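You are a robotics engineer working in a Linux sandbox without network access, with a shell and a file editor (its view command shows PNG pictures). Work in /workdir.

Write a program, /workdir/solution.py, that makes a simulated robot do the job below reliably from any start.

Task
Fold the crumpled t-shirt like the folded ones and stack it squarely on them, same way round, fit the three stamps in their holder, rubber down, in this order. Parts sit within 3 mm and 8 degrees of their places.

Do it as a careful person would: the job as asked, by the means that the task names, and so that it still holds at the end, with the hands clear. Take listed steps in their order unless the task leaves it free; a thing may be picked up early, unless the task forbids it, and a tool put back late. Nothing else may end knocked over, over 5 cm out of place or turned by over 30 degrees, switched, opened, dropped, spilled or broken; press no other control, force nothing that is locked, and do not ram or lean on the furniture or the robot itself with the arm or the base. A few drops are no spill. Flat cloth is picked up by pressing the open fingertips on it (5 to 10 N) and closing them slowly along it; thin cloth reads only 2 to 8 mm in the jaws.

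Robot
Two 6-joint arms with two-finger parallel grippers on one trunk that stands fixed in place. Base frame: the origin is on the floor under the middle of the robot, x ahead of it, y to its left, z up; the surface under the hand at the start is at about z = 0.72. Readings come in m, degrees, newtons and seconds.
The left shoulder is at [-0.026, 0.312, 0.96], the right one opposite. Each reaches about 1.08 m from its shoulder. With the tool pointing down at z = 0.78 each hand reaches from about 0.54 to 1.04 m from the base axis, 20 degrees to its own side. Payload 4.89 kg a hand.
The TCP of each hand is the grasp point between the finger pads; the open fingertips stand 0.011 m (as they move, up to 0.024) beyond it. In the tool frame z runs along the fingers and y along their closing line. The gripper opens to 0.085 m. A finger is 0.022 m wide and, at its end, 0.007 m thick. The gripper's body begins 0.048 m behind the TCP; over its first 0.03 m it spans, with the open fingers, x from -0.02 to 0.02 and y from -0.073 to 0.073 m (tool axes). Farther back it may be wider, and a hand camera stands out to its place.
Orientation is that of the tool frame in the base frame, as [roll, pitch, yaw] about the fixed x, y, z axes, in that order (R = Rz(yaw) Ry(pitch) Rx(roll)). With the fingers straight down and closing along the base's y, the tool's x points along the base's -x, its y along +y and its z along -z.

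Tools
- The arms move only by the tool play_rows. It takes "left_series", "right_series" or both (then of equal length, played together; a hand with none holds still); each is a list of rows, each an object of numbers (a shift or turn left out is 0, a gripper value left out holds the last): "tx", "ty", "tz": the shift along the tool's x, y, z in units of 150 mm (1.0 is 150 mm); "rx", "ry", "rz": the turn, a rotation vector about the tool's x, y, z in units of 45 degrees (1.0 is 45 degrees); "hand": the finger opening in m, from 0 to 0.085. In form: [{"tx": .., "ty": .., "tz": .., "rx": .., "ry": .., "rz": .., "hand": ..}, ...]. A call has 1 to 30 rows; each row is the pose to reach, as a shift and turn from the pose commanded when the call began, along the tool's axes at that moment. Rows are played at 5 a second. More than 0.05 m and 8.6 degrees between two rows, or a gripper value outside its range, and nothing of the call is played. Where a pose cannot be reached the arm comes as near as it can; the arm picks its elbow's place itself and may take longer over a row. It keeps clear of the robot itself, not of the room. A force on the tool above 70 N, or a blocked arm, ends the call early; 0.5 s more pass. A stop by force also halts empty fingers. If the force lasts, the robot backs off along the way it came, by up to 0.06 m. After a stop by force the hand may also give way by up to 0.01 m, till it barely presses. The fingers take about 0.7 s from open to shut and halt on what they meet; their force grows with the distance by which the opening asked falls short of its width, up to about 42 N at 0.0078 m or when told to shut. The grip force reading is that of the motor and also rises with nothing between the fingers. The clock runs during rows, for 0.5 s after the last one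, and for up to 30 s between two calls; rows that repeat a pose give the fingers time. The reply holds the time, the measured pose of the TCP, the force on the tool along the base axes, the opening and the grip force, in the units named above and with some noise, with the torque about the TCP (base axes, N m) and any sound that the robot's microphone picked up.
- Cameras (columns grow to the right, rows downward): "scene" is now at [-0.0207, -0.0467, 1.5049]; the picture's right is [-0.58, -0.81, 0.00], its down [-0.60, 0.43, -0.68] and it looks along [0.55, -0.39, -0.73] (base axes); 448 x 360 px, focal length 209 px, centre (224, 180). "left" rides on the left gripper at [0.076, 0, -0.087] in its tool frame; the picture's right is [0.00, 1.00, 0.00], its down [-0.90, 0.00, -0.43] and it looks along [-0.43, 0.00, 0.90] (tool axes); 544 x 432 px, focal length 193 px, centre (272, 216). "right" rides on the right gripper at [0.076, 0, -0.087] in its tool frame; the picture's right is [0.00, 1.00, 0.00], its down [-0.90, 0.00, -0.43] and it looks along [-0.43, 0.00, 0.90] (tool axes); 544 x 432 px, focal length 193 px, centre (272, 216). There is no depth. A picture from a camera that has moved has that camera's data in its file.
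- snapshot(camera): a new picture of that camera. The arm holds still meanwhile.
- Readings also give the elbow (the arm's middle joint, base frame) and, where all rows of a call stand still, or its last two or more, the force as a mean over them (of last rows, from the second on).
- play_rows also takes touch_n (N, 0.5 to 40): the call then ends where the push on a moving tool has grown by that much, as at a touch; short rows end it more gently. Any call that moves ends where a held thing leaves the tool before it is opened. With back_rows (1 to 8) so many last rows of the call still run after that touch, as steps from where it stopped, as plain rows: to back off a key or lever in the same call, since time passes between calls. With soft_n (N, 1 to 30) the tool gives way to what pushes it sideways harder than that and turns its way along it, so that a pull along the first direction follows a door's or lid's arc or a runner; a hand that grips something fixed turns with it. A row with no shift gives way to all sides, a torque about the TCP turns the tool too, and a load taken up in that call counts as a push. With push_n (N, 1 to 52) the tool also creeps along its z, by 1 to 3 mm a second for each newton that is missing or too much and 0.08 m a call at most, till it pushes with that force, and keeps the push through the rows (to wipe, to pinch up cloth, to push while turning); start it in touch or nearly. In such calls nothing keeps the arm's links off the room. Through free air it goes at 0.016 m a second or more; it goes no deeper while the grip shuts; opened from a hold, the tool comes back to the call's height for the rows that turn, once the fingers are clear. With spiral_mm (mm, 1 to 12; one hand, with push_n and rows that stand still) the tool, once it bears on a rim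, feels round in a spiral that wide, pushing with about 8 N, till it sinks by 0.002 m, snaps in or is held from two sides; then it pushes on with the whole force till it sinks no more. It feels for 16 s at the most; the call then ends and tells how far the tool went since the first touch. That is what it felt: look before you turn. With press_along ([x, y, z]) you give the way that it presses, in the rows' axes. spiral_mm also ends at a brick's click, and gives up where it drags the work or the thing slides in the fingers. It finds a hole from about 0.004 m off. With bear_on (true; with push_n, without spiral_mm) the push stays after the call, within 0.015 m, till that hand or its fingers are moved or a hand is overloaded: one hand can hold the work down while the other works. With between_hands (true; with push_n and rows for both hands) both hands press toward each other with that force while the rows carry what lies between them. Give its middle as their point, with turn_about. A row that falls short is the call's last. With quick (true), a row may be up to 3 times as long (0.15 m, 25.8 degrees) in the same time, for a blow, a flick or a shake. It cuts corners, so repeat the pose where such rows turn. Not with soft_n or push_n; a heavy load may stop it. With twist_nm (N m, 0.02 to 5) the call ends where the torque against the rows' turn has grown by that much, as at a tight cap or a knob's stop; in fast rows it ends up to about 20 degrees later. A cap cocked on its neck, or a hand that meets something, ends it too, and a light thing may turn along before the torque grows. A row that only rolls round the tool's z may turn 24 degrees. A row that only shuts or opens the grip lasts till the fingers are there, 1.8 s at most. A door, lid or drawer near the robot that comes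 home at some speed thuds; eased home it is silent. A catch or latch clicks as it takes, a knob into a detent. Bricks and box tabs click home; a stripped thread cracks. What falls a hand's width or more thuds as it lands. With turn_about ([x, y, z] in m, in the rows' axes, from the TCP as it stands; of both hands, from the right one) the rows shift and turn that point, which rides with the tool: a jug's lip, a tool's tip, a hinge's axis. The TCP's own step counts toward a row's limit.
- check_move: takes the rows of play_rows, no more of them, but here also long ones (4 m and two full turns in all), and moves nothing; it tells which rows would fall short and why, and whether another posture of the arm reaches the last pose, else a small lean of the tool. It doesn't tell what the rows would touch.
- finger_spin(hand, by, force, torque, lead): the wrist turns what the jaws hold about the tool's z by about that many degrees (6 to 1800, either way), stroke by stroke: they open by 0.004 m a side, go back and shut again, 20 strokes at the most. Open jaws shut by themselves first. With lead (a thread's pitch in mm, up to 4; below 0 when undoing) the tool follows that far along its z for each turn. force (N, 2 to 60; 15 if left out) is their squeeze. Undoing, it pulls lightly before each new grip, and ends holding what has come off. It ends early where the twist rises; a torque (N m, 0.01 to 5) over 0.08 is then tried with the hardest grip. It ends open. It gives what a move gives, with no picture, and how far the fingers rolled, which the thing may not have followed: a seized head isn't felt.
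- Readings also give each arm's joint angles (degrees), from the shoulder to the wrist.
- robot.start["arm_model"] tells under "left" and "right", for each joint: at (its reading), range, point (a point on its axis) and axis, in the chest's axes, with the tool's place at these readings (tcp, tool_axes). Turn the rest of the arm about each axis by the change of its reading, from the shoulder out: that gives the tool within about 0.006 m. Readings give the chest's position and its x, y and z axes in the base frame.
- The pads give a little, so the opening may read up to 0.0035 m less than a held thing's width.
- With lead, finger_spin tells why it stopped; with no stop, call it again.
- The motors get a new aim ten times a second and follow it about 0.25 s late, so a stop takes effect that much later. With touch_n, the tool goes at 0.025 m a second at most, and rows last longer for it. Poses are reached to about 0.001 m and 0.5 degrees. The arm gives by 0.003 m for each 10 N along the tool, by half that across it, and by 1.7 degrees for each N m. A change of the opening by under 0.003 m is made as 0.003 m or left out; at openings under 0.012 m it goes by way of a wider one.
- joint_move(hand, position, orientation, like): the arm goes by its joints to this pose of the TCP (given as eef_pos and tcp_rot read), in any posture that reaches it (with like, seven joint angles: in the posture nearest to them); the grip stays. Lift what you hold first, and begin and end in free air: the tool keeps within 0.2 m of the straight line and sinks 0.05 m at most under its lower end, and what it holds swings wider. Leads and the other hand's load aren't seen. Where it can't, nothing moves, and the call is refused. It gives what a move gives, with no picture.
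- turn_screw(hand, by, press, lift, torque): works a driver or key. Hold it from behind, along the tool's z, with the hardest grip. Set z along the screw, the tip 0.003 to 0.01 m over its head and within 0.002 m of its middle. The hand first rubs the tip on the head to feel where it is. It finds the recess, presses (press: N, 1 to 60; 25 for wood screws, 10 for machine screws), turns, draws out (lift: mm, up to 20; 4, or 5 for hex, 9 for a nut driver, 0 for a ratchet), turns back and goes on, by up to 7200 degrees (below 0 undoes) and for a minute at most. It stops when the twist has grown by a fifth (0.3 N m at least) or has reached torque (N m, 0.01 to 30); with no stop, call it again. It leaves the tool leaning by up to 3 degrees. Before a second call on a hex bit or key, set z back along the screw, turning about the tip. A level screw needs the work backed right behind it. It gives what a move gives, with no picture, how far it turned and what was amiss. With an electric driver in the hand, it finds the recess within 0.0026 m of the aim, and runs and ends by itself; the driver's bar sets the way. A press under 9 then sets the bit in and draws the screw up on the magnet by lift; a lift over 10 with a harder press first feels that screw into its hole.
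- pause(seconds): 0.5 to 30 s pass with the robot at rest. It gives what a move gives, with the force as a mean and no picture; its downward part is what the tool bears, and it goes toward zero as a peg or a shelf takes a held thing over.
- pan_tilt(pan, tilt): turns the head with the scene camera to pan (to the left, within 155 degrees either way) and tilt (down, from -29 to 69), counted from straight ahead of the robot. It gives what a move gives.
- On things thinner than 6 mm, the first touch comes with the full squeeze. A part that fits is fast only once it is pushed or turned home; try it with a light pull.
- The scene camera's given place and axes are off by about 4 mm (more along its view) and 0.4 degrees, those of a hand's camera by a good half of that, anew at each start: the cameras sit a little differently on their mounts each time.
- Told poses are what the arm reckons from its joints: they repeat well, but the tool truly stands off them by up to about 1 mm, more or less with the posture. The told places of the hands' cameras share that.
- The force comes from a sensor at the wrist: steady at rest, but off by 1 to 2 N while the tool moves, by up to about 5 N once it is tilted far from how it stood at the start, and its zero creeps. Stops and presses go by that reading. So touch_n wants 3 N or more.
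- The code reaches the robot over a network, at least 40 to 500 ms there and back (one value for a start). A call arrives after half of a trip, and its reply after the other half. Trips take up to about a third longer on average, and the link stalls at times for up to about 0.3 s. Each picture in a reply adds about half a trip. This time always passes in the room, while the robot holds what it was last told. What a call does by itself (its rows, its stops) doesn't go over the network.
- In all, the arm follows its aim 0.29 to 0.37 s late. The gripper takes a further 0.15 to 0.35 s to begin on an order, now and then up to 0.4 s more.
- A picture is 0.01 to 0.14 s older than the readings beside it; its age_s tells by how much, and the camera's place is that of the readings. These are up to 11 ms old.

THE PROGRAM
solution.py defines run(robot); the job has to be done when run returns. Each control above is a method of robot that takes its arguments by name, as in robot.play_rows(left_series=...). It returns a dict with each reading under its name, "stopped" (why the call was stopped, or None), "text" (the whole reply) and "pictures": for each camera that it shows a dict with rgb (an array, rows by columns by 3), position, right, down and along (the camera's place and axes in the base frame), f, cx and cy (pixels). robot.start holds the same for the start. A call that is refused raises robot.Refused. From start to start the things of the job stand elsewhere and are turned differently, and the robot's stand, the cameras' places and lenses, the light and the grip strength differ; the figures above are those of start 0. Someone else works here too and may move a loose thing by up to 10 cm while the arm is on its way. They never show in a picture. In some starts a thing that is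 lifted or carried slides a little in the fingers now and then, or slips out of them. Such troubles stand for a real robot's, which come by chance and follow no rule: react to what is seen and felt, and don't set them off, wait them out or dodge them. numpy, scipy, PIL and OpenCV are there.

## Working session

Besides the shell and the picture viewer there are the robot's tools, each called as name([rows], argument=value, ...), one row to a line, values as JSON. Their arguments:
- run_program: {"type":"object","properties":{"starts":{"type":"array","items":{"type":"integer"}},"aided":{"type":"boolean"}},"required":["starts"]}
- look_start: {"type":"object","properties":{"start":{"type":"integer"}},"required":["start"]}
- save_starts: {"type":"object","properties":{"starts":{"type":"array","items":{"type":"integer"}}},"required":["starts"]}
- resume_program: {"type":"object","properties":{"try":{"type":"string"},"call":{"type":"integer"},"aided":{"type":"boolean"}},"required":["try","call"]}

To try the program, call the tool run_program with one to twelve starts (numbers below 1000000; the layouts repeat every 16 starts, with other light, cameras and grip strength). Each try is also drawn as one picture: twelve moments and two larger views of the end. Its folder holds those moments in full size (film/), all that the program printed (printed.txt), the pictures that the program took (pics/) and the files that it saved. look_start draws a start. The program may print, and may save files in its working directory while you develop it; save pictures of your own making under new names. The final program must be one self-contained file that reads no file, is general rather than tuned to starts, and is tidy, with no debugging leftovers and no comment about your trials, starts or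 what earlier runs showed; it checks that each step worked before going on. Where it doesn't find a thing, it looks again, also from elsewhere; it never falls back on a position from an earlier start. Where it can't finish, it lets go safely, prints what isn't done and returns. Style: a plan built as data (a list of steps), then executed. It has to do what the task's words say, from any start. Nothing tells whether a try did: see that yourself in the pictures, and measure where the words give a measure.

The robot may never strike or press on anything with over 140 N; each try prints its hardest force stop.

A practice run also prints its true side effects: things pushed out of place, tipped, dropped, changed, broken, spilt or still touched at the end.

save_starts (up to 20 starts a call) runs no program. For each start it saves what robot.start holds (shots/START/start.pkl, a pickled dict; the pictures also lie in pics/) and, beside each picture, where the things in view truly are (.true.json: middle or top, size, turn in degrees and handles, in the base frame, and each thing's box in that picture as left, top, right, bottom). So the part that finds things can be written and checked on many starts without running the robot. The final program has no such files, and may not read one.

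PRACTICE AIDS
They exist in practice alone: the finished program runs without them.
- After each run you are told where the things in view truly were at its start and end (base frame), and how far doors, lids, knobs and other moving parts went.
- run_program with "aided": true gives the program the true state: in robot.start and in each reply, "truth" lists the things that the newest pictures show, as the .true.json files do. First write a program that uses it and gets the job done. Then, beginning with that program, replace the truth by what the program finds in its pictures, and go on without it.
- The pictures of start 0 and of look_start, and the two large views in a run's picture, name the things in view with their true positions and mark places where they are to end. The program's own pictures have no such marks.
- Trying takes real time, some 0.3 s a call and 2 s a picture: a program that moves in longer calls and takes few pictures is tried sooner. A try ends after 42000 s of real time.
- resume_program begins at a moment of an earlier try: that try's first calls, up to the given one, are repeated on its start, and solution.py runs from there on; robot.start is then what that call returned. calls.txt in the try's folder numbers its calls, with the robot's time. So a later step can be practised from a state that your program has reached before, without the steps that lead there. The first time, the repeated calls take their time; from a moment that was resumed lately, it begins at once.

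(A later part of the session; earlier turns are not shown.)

View /workdir/tmp/a.png

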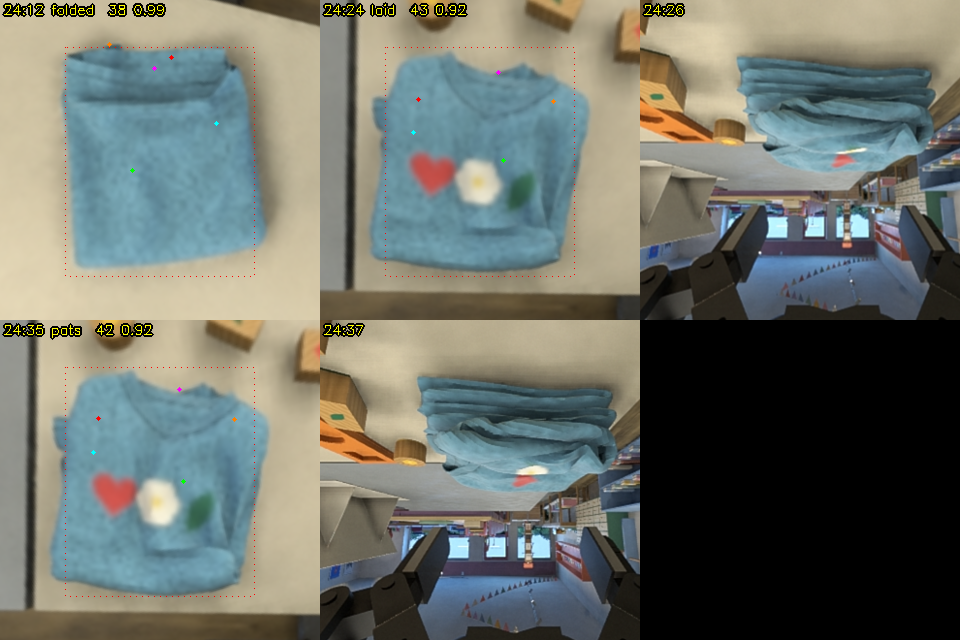

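```bash
cd /workdir; wc -l src/*.py; cat src/i_fold.py
```

```text
  320 src/a_base.py
  147 src/b_see.py
   95 src/c_parts.py
  175 src/c_shirt.py
   99 src/d_room.py
  233 src/e_ways.py
  138 src/f_worker.py
  105 src/g_find.py
  274 src/h_spread.py
  205 src/i_fold.py
  127 src/j_stamps.py
   42 src/k_plan.py
 1960 total


# ---------------------------------------------------------------- steps: folding and stacking

FOLDING_ROOM = mirrored([(0.015, 0.07), (-0.1, 0.22), (-0.19, 0.195), (-0.2, 0.155), (-0.435, 0.15), (-0.45, 0.08)])
SleeveHold = namedtuple("SleeveHold", "down depth worth")
SLEEVE_HOLDS = (SleeveHold(0.0, PINCH_DEPTH, 0.03), SleeveHold(0.04, PINCH_DEPTH, 0.018), SleeveHold(0.015, 0.065, 0.015))
CROSS_FOLD_X = -0.206
CrossHold = namedtuple("CrossHold", "offsets lean worth")
CROSS_HOLDS = (CrossHold((0.068, -0.068), 0, AMPLE), CrossHold((0.076, -0.076), 0, 0.02),
               CrossHold((0.068, -0.068), 15, 0.015), CrossHold((0.068, -0.068), -15, 0.015), CrossHold((0,), 0, -0.008))
CROSS_DEPTH, CROSS_SPAN, CROSS_ARC = 0.04, 0.05, 0.35
CARRY_Y, HANGING_LENGTH, LAY_X = 0.075, 0.175, -0.19
PAT_SPOTS = np.array([(-0.18, 0), (-0.125, 0), (-0.07, 0)])


def fold_track(start, end, rest, lean=30, arc=0.4):
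    """From a pinch in an arc over to the end, the fingers leaning back onto the fold."""
    over, t = end - start[:2], np.linspace(0.25, 1, 4)
    turn = 2 * wrap(bearing(over) - bearing(start[4:]))
    heights = 0.004 + (rest - 0.004) * t + arc * norm(over) * np.sin(np.pi * t)
    return np.vstack([start, pose(start[:2] + np.outer(1 - np.cos(np.pi * t), over / 2), TABLE_Z + heights,
                                  start[3] + turn * t, np.outer(-lean * t, unit(over)))])


def side_tracks(outline, side, hold=SLEEVE_HOLDS[0]):
    """Tracks that fold in the sleeve and the hem's corner where these stand out on this side, the longer first."""
    x, y = outline[:, 0], side * outline[:, 1]
    line = np.interp(x, *np.transpose(FOLDED_SIDE[:-3:-1]))
    tracks = []
    for beyond in sorted((np.where(zone, y - line, -1) for zone in (x > -0.25, x < -0.38)), key=np.max, reverse=True):
        if beyond.max() > 0.019:
            edge_x = x[beyond > beyond.max() - 0.02].mean()
            down, depth, _ = hold if edge_x > -0.25 else SLEEVE_HOLDS[0]
            i = np.argmax(beyond - 10 * abs(x - edge_x + down) - (beyond < beyond.max() - 0.035))
            start = pinch_pose(outline[i], vec(0, -side), min(depth, 0.005 + beyond[i] / 2))
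            end_y = min(2 * line[i] - side * start[1] + 0.004, side * start[1] - 0.03)
            tracks.append(fold_track(start, vec(min(x[i], -0.1), side * end_y), 0.018))
    return tracks


def end_edge(outline, y, end):
    """The point of an outline's collar end (1) or hem end (-1) that lies so far from its middle line."""
    return outline[np.argmin(abs(outline[:, 1] - y) + (end * outline[:, 0] < (end * outline[:, 0]).max() - 0.06))]


def cross_tracks(outline, hold):
    """Tracks that fold the hem end over the collar end."""
    tracks = []
    for y in hold.offsets:
        start = pinch_pose(end_edge(outline, y, -1), vec(1, 0), CROSS_DEPTH)
        tracks.append(fold_track(start, vec(2 * CROSS_FOLD_X - start[0] - 0.004, 1.04 * start[1]), 0.021, 15, CROSS_ARC))
        tracks[-1][1:, 5] += hold.lean * vec(0.5, 1, 1, 1) - 6 * np.sign(y)
    return tracks


def lifting_tracks(outline):
    """Tracks that lift the folded shirt by the two corners of its fold."""
    starts = [pinch_pose(end_edge(outline, y, -1), vec(1, 0)) for y in (CARRY_Y, -CARRY_Y)]
    return [[start, pose(start[:2] + (0.1, 0), PILE_Z + HANGING_LENGTH + 0.04, start[3])] for start in starts]


def stacking_tracks():
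    """Tracks, in the pile's frame, that lay the hanging shirt down from the collar to the fold, the other side up."""
    return [lay_track(vec(LAY_X, y), 90, vec(-1, 0), HANGING_LENGTH, 20, 0.022, 0.02, PILE_Z) for y in (-CARRY_Y, CARRY_Y)]


def folding_margins(room, places, outline):
    """The margins for all folds at each place; one hand will do for the sides, but two are better."""
    def margins(*tracks, most=AMPLE):
        return np.minimum(margins_of(room, tracks_at(tracks, places)), most)

    found = [np.max([margins(*cross_tracks(STRIP[0], hold), most=hold.worth) for hold in CROSS_HOLDS], 0)]
    for side in (1, -1):
        if tracks := side_tracks(outline, side):
            first = np.max([margins(side_tracks(outline, side, hold)[0], most=hold.worth) for hold in SLEEVE_HOLDS], 0)
            found.append(np.maximum(margins(*tracks), np.min([first, *map(margins, tracks[1:])], 0)))
    return np.min(found, 0)


def places_to_fold(room, pile):
    """The best places for the flat shirt, and their margins."""
    places, clear = room.places(FOLDING_ROOM, 2500)
    turning = 0.001 * (100 - abs(wrap(places[:, 2] + 180 - pile[2])))
    fitness = soft_least(clear + 0.012, turning, margins_of(room, tracks_at(flat_tracks(HEM_HOLD, True), places)))
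    good = varied(places, fitness, 450)
    places, fitness = places[good], fitness[good]
    lifting = margins_of(room, tracks_at(lifting_tracks(DOUBLED[0]), places))
    fitness = soft_least(fitness, folding_margins(room, places, FLAT[0]) - 0.005, lifting)
    good = fitting(fitness + 0.005)
    good = good[varied(places[good], fitness[good], 100)]
    return places[good], fitness[good]


def shirt_as(work, *shapes):
    """The shirt's place, and its outline in its own frame; it has to have one of these shapes."""
    cloth = find_shirt(work)
    fits = [cloth.find(shape, work.shirt_angle + np.arange(-20, 21, 5)) for shape in shapes] if cloth else []
    fit = max(fits, key=lambda fit: fit.share, default=None)
    if not fit or fit.share < 0.6:
        raise Spoilt("the shirt has lost its shape")
    work.shirt_angle = fit.place[2]
    return fit.place, unplaced(cloth.outline, fit.place)


def first_with_room(work, place, choices):
    """The way along the first of these sets of tracks for which the arms have room, or else the roomiest."""
    ways = []
    for tracks in choices:
        ways.append(best_way(work.room, tracks_at(tracks, place)))
        if ways[-1].margin > 0.005 * work.setbacks:
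            break
    return max(ways, key=lambda way: way.margin)


def fold_over(work, way, span=0.04, sweep=0.0):
    if way.margin < BARELY + ENOUGH:
        raise Spoilt("the shirt lies out of reach")
    work.pinch(way, span)
    work.move(*legs_of(way.poses, GENTLE))
    work.release(sweep=sweep)


def fold_side(work, side):
    """Folds one side in, and again whatever of it still stands out."""
    for folds_left in range(4, -1, -1):
        place, outline = shirt_as(work, *STAGES[side])
        choices = [side_tracks(outline, side, hold) for hold in SLEEVE_HOLDS]
        if not choices[0]:
            return
        if folds_left:
            fold_over(work, first_with_room(work, place, (tracks[:count] for tracks in choices for count in (2, 1))))
    raise Spoilt("a side of the shirt still stands out")


def fold_across(work):
    """Folds the hem end over the collar end; the print stays underneath."""
    if packet_on_table(work):
        return
    place, outline = shirt_as(work, STRIP)
    *two_handed, one_handed = (cross_tracks(outline, hold) for hold in CROSS_HOLDS)
    way = first_with_room(work, place, two_handed)
    if way.margin < BARELY + 0.005 * work.setbacks:
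        way = first_with_room(work, place, [one_handed])
    fold_over(work, way, CROSS_SPAN, 0.05)
    work.shirt_near = placed(PACKET_MIDDLE, place)
    if not packet_on_table(work):
        raise Spoilt("the folded shirt is not neat")


def neat(cloth, fit):
    return fit if fit and fit.share > 0.8 and 0.03 < cloth.area < 0.047 else None


def packet_on_table(work):
    """The fit of the shirt if it lies neatly folded on the table with its print down, else None."""
    cloth = find_shirt(work)
    return cloth and not cloth.print and neat(cloth, cloth.find(DOUBLED, work.shirt_angle + np.arange(-20, 21, 5)))


def stack_seen(work):
    return Cloth(work.look(placed(PACKET_MIDDLE, work.pile), 0.33, PILE_Z + 0.02, 0.3, 0.0015))


def turn_onto_pile(work, place):
    """Lifts the folded shirt with both hands and lays it on the pile, print up."""
    cloth, work.pile = work.cloth, find_pile(work, placed(PACKET_MIDDLE, work.pile))
    lift = tracks_at(lifting_tracks(unplaced(cloth.outline, place)), place)
    way = tight_way(work.room, chained(lift, tracks_at(stacking_tracks(), work.pile)))
    if way.margin < BARELY:
        raise Spoilt("the folded shirt lies out of reach")
    work.pinch(way, CROSS_SPAN)
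    work.carry(*legs_of(way.poses, GENTLE, 0, 1), *legs_of(way.poses, 0.3, 1, 2))
    work.carry(*legs_of(way.poses, 0.15, 2))
    work.release(sweep=0.04)
    work.thread_to({hand: p[2 * BETWEEN] for hand, p in way.poses.items()})


def pat_down(work):
    """Pats the shirt on the pile flat, first along its middle and then to both sides of it."""
    pats = list(itertools.product((0.03, 0.08), PAT_SPOTS))
    track = [pose(spot, PILE_Z + height + fingertip(gap) - fingertip(0))
             for gap, spot in pats for height in (0.072, 0.032, 0.012, 0.072)]
    way = best_way(work.room, tracks_at([track[-1], *track], work.pile))
    work.travel({hand: poses[0] for hand, poses in way.poses.items()})
    for i, (gap, _) in enumerate(pats):
        work.move(*(leg for k, speed in enumerate((GENTLE, 0.12, 0.05, GENTLE), 4 * i)
                    for leg in legs_of(way.poses, speed, k, k + 1, dict.fromkeys(way.poses, gap))))


def lies_squarely(work, cloth):
    """Whether the shirt on the pile keeps within its edges, and its print lies as that of the pile."""
    aside, turn = unplaced(cloth.print.middle, work.pile)[1], wrap(bearing(cloth.print.collarwards) - work.pile[2])
    return from_pile(work, cloth.outline).max() < 0.02 and abs(aside) < 0.018 and abs(turn) < 8


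def stack_shirt(work):
    packet = packet_on_table(work)
    if not packet:
        raise Spoilt("the shirt has come unfolded")
    turn_onto_pile(work, packet.place)
    pat_down(work)
    cloth = stack_seen(work)
    if not neat(cloth, cloth.packet()) or not lies_squarely(work, cloth):
        raise Spoilt("the shirt does not lie squarely on the pile")
```

```bash
cd /workdir; cat src/a_base.py src/k_plan.py
```

```text
import contextlib
import itertools
from collections import Counter, namedtuple

import cv2
import numpy as np
from scipy import ndimage
from scipy.spatial import cKDTree
from scipy.spatial.transform import Rotation

HANDS = ("left", "right")
TABLE_Z = 0.72
OPEN, EMPTY_GAP = 0.085, 0.0006


class Setback(Exception):
    """An action did not work out; the scene has to be looked at anew."""


class Spoilt(Setback):
    """What earlier steps had achieved is lost."""


# ---------------------------------------------------------------- geometry

def vec(*numbers):
    return np.array(numbers, float)


def norm(v):
    return np.linalg.norm(v, axis=-1)


def unit(v):
    v = np.asarray(v, float)
    return v / np.maximum(norm(v), 1e-9)[..., None]


def dot(a, b):
    return np.einsum("...i,...i", a, b)[..., None]


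def heading(degrees):
    angle = np.radians(degrees)
    return np.stack([np.cos(angle), np.sin(angle)], -1)


def level(degrees):
    return np.concatenate([heading(degrees), np.zeros(np.shape(degrees) + (1,))], -1)


def bearing(v):
    v = np.asarray(v)
    return np.degrees(np.arctan2(v[..., 1], v[..., 0]))


def wrap(degrees, period=360.0):
    return (degrees + period / 2) % period - period / 2


def turned(points, degrees):
    points = np.asarray(points, float)
    c, s = np.cos(np.radians(degrees)), np.sin(np.radians(degrees))
    x, y = points[..., 0], points[..., 1]
    return np.stack([c * x - s * y, s * x + c * y], -1)


def placed(points, place):
    """Points of a flat thing's own frame in the base frame; place is (x, y, degrees)."""
    place = np.asarray(place, float)
    return turned(points, place[..., 2]) + place[..., :2]


def unplaced(points, place):
    return turned(np.asarray(points) - place[:2], -place[2])


def mirrored(side):
    """The outline that has this side and its mirror image."""
    return np.vstack([side, np.multiply(side[::-1], (1, -1))])


def other(hand):
    return HANDS[hand == "left"]


# ---------------------------------------------------------------- the arms' build
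# A pose is (x, y, z, yaw, lean x, lean y). At yaw 0 the fingers close along the base's y;
# the lean, in degrees, is the way in which they point off the vertical.

SIDE = {"left": 1.0, "right": -1.0}
ARM_FOOT = {hand: vec(0.06, 0.42 * SIDE[hand]) for hand in HANDS}
SHOULDER_Z, UPPER_ARM, FOREARM = 0.96, 0.425, 0.392
WRIST_ASIDE, WRIST_AHEAD, TOOL_LENGTH = 0.134, 0.1, 0.242
STRETCH_LIMIT = 0.80
STRETCH_LEAST = 0.165
ROLL_LIMIT = 163.0
LINK_RADII = vec(0.02, 0.02, 0.037, 0.041, 0.045, 0.045, 0.09, 0.05, 0.097)
TRUNK = np.array([[(0.14, -0.55, 0.785), (0.14, 0.55, 0.785)], [(-0.086, 0, 0.8), (-0.086, 0, 1.5)]])
TRUNK_RADII = vec(0.035, 0.07)


def pose(xy, z, yaw=0.0, lean=(0.0, 0.0)):
    xy, lean = np.asarray(xy, float), np.asarray(lean, float)
    return np.stack(np.broadcast_arrays(xy[..., 0], xy[..., 1], z, yaw, lean[..., 0], lean[..., 1]), -1)


def raised(p, by):
    return p + vec(0, 0, by, 0, 0, 0)


def tool_axes(p):
    tilt = Rotation.from_rotvec([p[5], -p[4], 0], degrees=True)
    return (tilt * Rotation.from_euler("z", p[3], degrees=True)).as_matrix() @ np.diag([-1.0, 1.0, -1.0])


def pointing(p):
    tilt = np.radians(norm(p[..., 4:]))[..., None]
    return np.concatenate([unit(p[..., 4:]) * np.sin(tilt), -np.cos(tilt)], -1)


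def fingertip(gap):
    """How far the fingertips stand beyond the TCP at this opening."""
    return 0.011 + 0.94 * (np.sqrt(0.05715 ** 2 - (gap / 2 - 0.005) ** 2) - 0.0431)


Posture = namedtuple("Posture", "stretch swing joints")


def posture(hand, p):
    """How far the arm is stretched and swung at poses p, and its joints from the TCP to the elbow."""
    along = pointing(p)
    wrist = p[..., :3] - TOOL_LENGTH * along
    out = wrist[..., :2] - ARM_FOOT[hand]
    swing = bearing(out) + SIDE[hand] * np.degrees(np.arcsin(WRIST_ASIDE / np.maximum(norm(out), WRIST_ASIDE)))
    aside = level(swing - 90 * SIDE[hand])
    knuckle = wrist - WRIST_AHEAD * SIDE[hand] * unit(np.cross(aside, along))
    forearm_end = knuckle - WRIST_ASIDE * aside
    shoulder = np.append(ARM_FOOT[hand], SHOULDER_Z)
    stretch = norm(forearm_end - shoulder)
    line = unit(forearm_end - shoulder)
    ahead = np.minimum((stretch ** 2 + UPPER_ARM ** 2 - FOREARM ** 2) / (2 * stretch), UPPER_ARM)[..., None]
    elbow = shoulder + ahead * line + np.sqrt(UPPER_ARM ** 2 - ahead ** 2) * SIDE[hand] * np.cross(aside, line)
    return Posture(stretch, swing, np.stack([p[..., :3], wrist, knuckle, forearm_end, elbow], -2))


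def within_reach(hand, p):
    """The poses p, leaning outwards or inwards as far as it takes to reach them."""
    p = np.array(p, float)
    outwards, most = unit(p[..., :2] - ARM_FOOT[hand]), np.interp(p[..., 2], (0.77, 0.8, 1.05), (35, 55, 80))
    for _ in range(24):
        stretch, lean = posture(hand, p).stretch, np.sum(p[..., 4:] * outwards, -1)
        far, near = (stretch > STRETCH_LIMIT - 0.01) & (lean < most), (stretch < STRETCH_LEAST + 0.015) & (lean > -25)
        if not np.any(far | near):
            break
        p[..., 4:] += outwards * (5.0 * far - 5.0 * near)[..., None]
    return p


def reach_to(points):
    """The distance of points from the foot of the nearer arm."""
    return np.min([norm(points - foot) for foot in ARM_FOOT.values()], 0)


def roll(hand, p):
    """The last joint's turn from the middle of its range."""
    return p[..., 3] - posture(hand, p).swing


def arm_links(hand, p):
    """The ends of capsules that cover the arm, from the jaws and the camera to the shoulder."""
    _, swing, joints = posture(hand, p)
    tcp, wrist, knuckle, forearm_end, elbow = np.moveaxis(joints, -2, 0)
    along, aside, back = pointing(p), level(swing - 90 * SIDE[hand]), level(p[..., 3] + 180)
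    back = unit(back - along * dot(back, along))
    jaws, lens, across = tcp - 0.03 * along, tcp - 0.1 * along, 0.05 * np.cross(along, back)
    shoulder = np.broadcast_to(np.append(ARM_FOOT[hand], SHOULDER_Z), tcp.shape)
    ends = [(jaws - across, jaws + across), (lens, lens + 0.075 * back), (tcp - 0.09 * along, wrist - 0.04 * along),
            (wrist, knuckle), (knuckle, forearm_end), (forearm_end, elbow), (elbow, elbow + 0.16 * aside),
            (elbow + 0.144 * aside, shoulder + 0.144 * aside), (shoulder + 0.135 * aside, shoulder)]
    return np.stack([np.stack(pair, -2) for pair in ends], -3)


def capsules_apart(first, first_radii, second, second_radii):
    """The least gap between two sets of capsules."""
    (a, a_end), (b, b_end) = np.moveaxis(first[..., None, :, :], -2, 0), np.moveaxis(second[..., None, :, :, :], -2, 0)
    u, v, w = a_end - a, b_end - b, a - b
    uu, vv, uv, uw, vw = dot(u, u), dot(v, v), dot(u, v), dot(u, w), dot(v, w)
    s = np.clip((uv * vw - vv * uw) / (uu * vv - uv ** 2 + 1e-12), 0, 1)
    t = np.clip((uv * s + vw) / vv, 0, 1)
    s = np.clip((uv * t - uw) / uu, 0, 1)
    return (norm(w + s * u - t * v) - first_radii[:, None] - second_radii).min((-1, -2))


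def arms_apart(left, right):
    return capsules_apart(arm_links("left", left), LINK_RADII, arm_links("right", right), LINK_RADII) - 0.018


def clear_of_itself(links):
    """The gap of an arm to the trunk, and of its hand to its own upper arm."""
    trunk = capsules_apart(links[..., :7, :, :], LINK_RADII[:7], TRUNK, TRUNK_RADII)
    own = capsules_apart(links[..., :3, :, :], LINK_RADII[:3], links[..., 7:, :, :], LINK_RADII[7:])
    return np.minimum(trunk, own) - 0.008


# ---------------------------------------------------------------- moving

ROW_TIME = 0.2
FAST, BRISK, GENTLE = 0.55, 0.35, 0.2

Leg = namedtuple("Leg", "poses speed gaps", defaults=(FAST, {}))


def grip_leg(hands, gap):
    return Leg({}, gaps={hand: gap for hand in hands})


class Arms:
    """Plays legs of motion, given as poses in the base frame, and keeps the newest readings."""

    def __init__(self, robot):
        self.robot = robot
        self.readings = robot.start
        self.balances = {}

    def call(self, control, **arguments):
        try:
            reply = getattr(self.robot, control)(**arguments)
        except self.robot.Refused as refusal:
            raise Setback(f"{control} was refused: {refusal}") from refusal
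        if "left_eef_pos" in reply:
            self.readings = reply
        return reply

    def snapshot(self, camera):
        return {**self.call("snapshot", camera=camera)["pictures"][camera], "balance": self.balances.get(camera, 0)}

    def gap(self, hand):
        return self.readings[hand + "_finger_gap"]

    def holds(self, hand):
        return self.gap(hand) > EMPTY_GAP and self.readings[hand + "_grasp_force"] > 1.5

    def force(self, hand):
        return vec(*self.readings[hand + "_contact_force"])

    def pose(self, hand):
        position = self.readings[hand + "_eef_pos"]
        axes = Rotation.from_euler("xyz", self.readings[hand + "_tcp_rot"], degrees=True).as_matrix()
        lean = unit(axes[:2, 2]) * np.degrees(np.arctan2(norm(axes[:2, 2]), -axes[2, 2]))
        upright = Rotation.from_rotvec([-lean[1], lean[0], 0], degrees=True).as_matrix() @ axes
        p = pose(position[:2], position[2], bearing(-upright[:2, 0]), lean)
        p[3] += wrap(roll(hand, p)) - roll(hand, p)
        return p

    def aim(self, hand):
        """The pose that the hand is told to hold: where it is, plus what the arm gives under a push."""
        push = self.force(hand)[2]
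        return raised(self.pose(hand), -0.0003 * push if push > 3 else 0.0)

    def rows(self, legs, quick):
        """The legs as rows for each hand; motion eases in and out wherever the hands rest."""
        hands = [hand for hand in HANDS if any(hand in leg.poses or hand in leg.gaps for leg in legs)]
        first = np.array([self.aim(hand) for hand in hands])
        here, stations = first, []
        for moving, group in itertools.groupby(legs, lambda leg: bool(leg.poses)):
            group = list(group)
            if not moving:
                stations += [(here, leg.gaps) for leg in group]
                continue
            knots, times = [here], [0.0]
            for leg in group:
                here = np.array([leg.poses.get(hand, p) for hand, p in zip(hands, here)])
                change = here - knots[-1]
                turn = (abs(change[:, 3]) + norm(change[:, 4:])).max() / (110.0 if quick else 40.0)
                times.append(times[-1] + max(norm(change[:, :3]).max() / leg.speed, turn, 1e-3))
                knots.append(here)
            paces = np.ones(int(np.ceil(times[-1] / ROW_TIME + 1.1)))
            paces[0], paces[-1] = 0.55, 0.35
            for time in np.cumsum(paces) / paces.sum() * times[-1]:
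                i = min(np.searchsorted(times, time), len(group)) - 1
                share = (time - times[i]) / (times[i + 1] - times[i])
                gaps = {hand: gap for leg in group[:i + 1] for hand, gap in leg.gaps.items()}
                stations.append((knots[i] + share * (knots[i + 1] - knots[i]), gaps))
        series = {}
        for k, hand in enumerate(hands):
            axes = tool_axes(first[k])
            series[hand + "_series"] = []
            for poses, gaps in stations:
                shift = axes.T @ (poses[k, :3] - first[k, :3]) / 0.15
                turn = Rotation.from_matrix(axes.T @ tool_axes(poses[k])).as_rotvec(degrees=True) / 45
                row = dict(zip(("tx", "ty", "tz", "rx", "ry", "rz"), np.round([*shift, *turn], 6).tolist()))
                if hand in gaps:
                    row["hand"] = float(gaps[hand])
                series[hand + "_series"].append(row)
        return series

    def play(self, *legs, **options):
        """Plays the legs in one call where they fit into one, and returns the last reply."""
        series = self.rows(legs, quick=not options)
        count = len(next(iter(series.values())))
        if count > 30:
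            if len(legs) == 1:
                halfway = {hand: (self.pose(hand) + p) / 2 for hand, p in legs[0].poses.items()}
                legs = (legs[0]._replace(poses=halfway), legs[0])
            reply = self.play(*legs[:len(legs) // 2], **options)
            return reply if cut_short(reply) else self.play(*legs[len(legs) // 2:], **options)
        if not options and any(long_rows(rows) for rows in series.values()):
            options = {"quick": True}
        return self.call("play_rows", **series, **options)


def long_rows(rows):
    steps = np.diff([[0.0] * 6] + [list(row.values())[:6] for row in rows], axis=0)
    return norm(steps[:, :3]).max() * 0.15 > 0.049 or norm(steps[:, 3:]).max() * 45 > 8.4


def cut_short(reply):
    return bool(reply["stopped"]) or "out of reach" in reply["text"]



# ---------------------------------------------------------------- the plan

Step = namedtuple("Step", "name action arguments needs attempts", defaults=((), None, 4))

PLAN = [
    Step("survey the tables", survey, attempts=3),
    Step("make room to fold", make_room, needs="survey the tables", attempts=2),
    Step("spread the shirt out on its face", spread_shirt, needs="survey the tables", attempts=8),
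    Step("fold in one side", fold_side, (1,), "spread the shirt out on its face"),
    Step("fold in the other side", fold_side, (-1,), "fold in one side"),
    Step("fold the hem end over", fold_across, needs="fold in the other side"),
    Step("stack the shirt on the pile", stack_shirt, needs="fold the hem end over"),
    Step("measure the holder", find_holder, needs="survey the tables", attempts=2),
    *(Step(f"fit the {stamp.name} stamp", fit_stamp, (stamp,), "measure the holder", 6) for stamp in STAMPS),
    Step("take the hands clear", Worker.travel, ({},), attempts=2),
]
REDO_FROM = 2


def run(robot):
    work, done, failures, index = Worker(robot), {None}, Counter(), 0
    while index < len(PLAN):
        step = PLAN[index]
        if step.needs not in done or failures[step.name] >= step.attempts:
            index += 1
            continue
        try:
            work.setbacks = failures[step.name]
            step.action(work, *step.arguments)
            done.add(step.name)
            index += 1
        except Setback as setback:
            print(f"{step.name}: {setback}")
            failures[step.name] += 1
            work.let_go()
            if isinstance(setback, Spoilt) and failures[step.name] < step.attempts:
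                done -= {later.name for later in PLAN[REDO_FROM:]}
                index = REDO_FROM
    missing = [step.name for step in PLAN if step.name not in done]
    print("Not done: " + "; ".join(missing) if missing else "All steps are done.")
```

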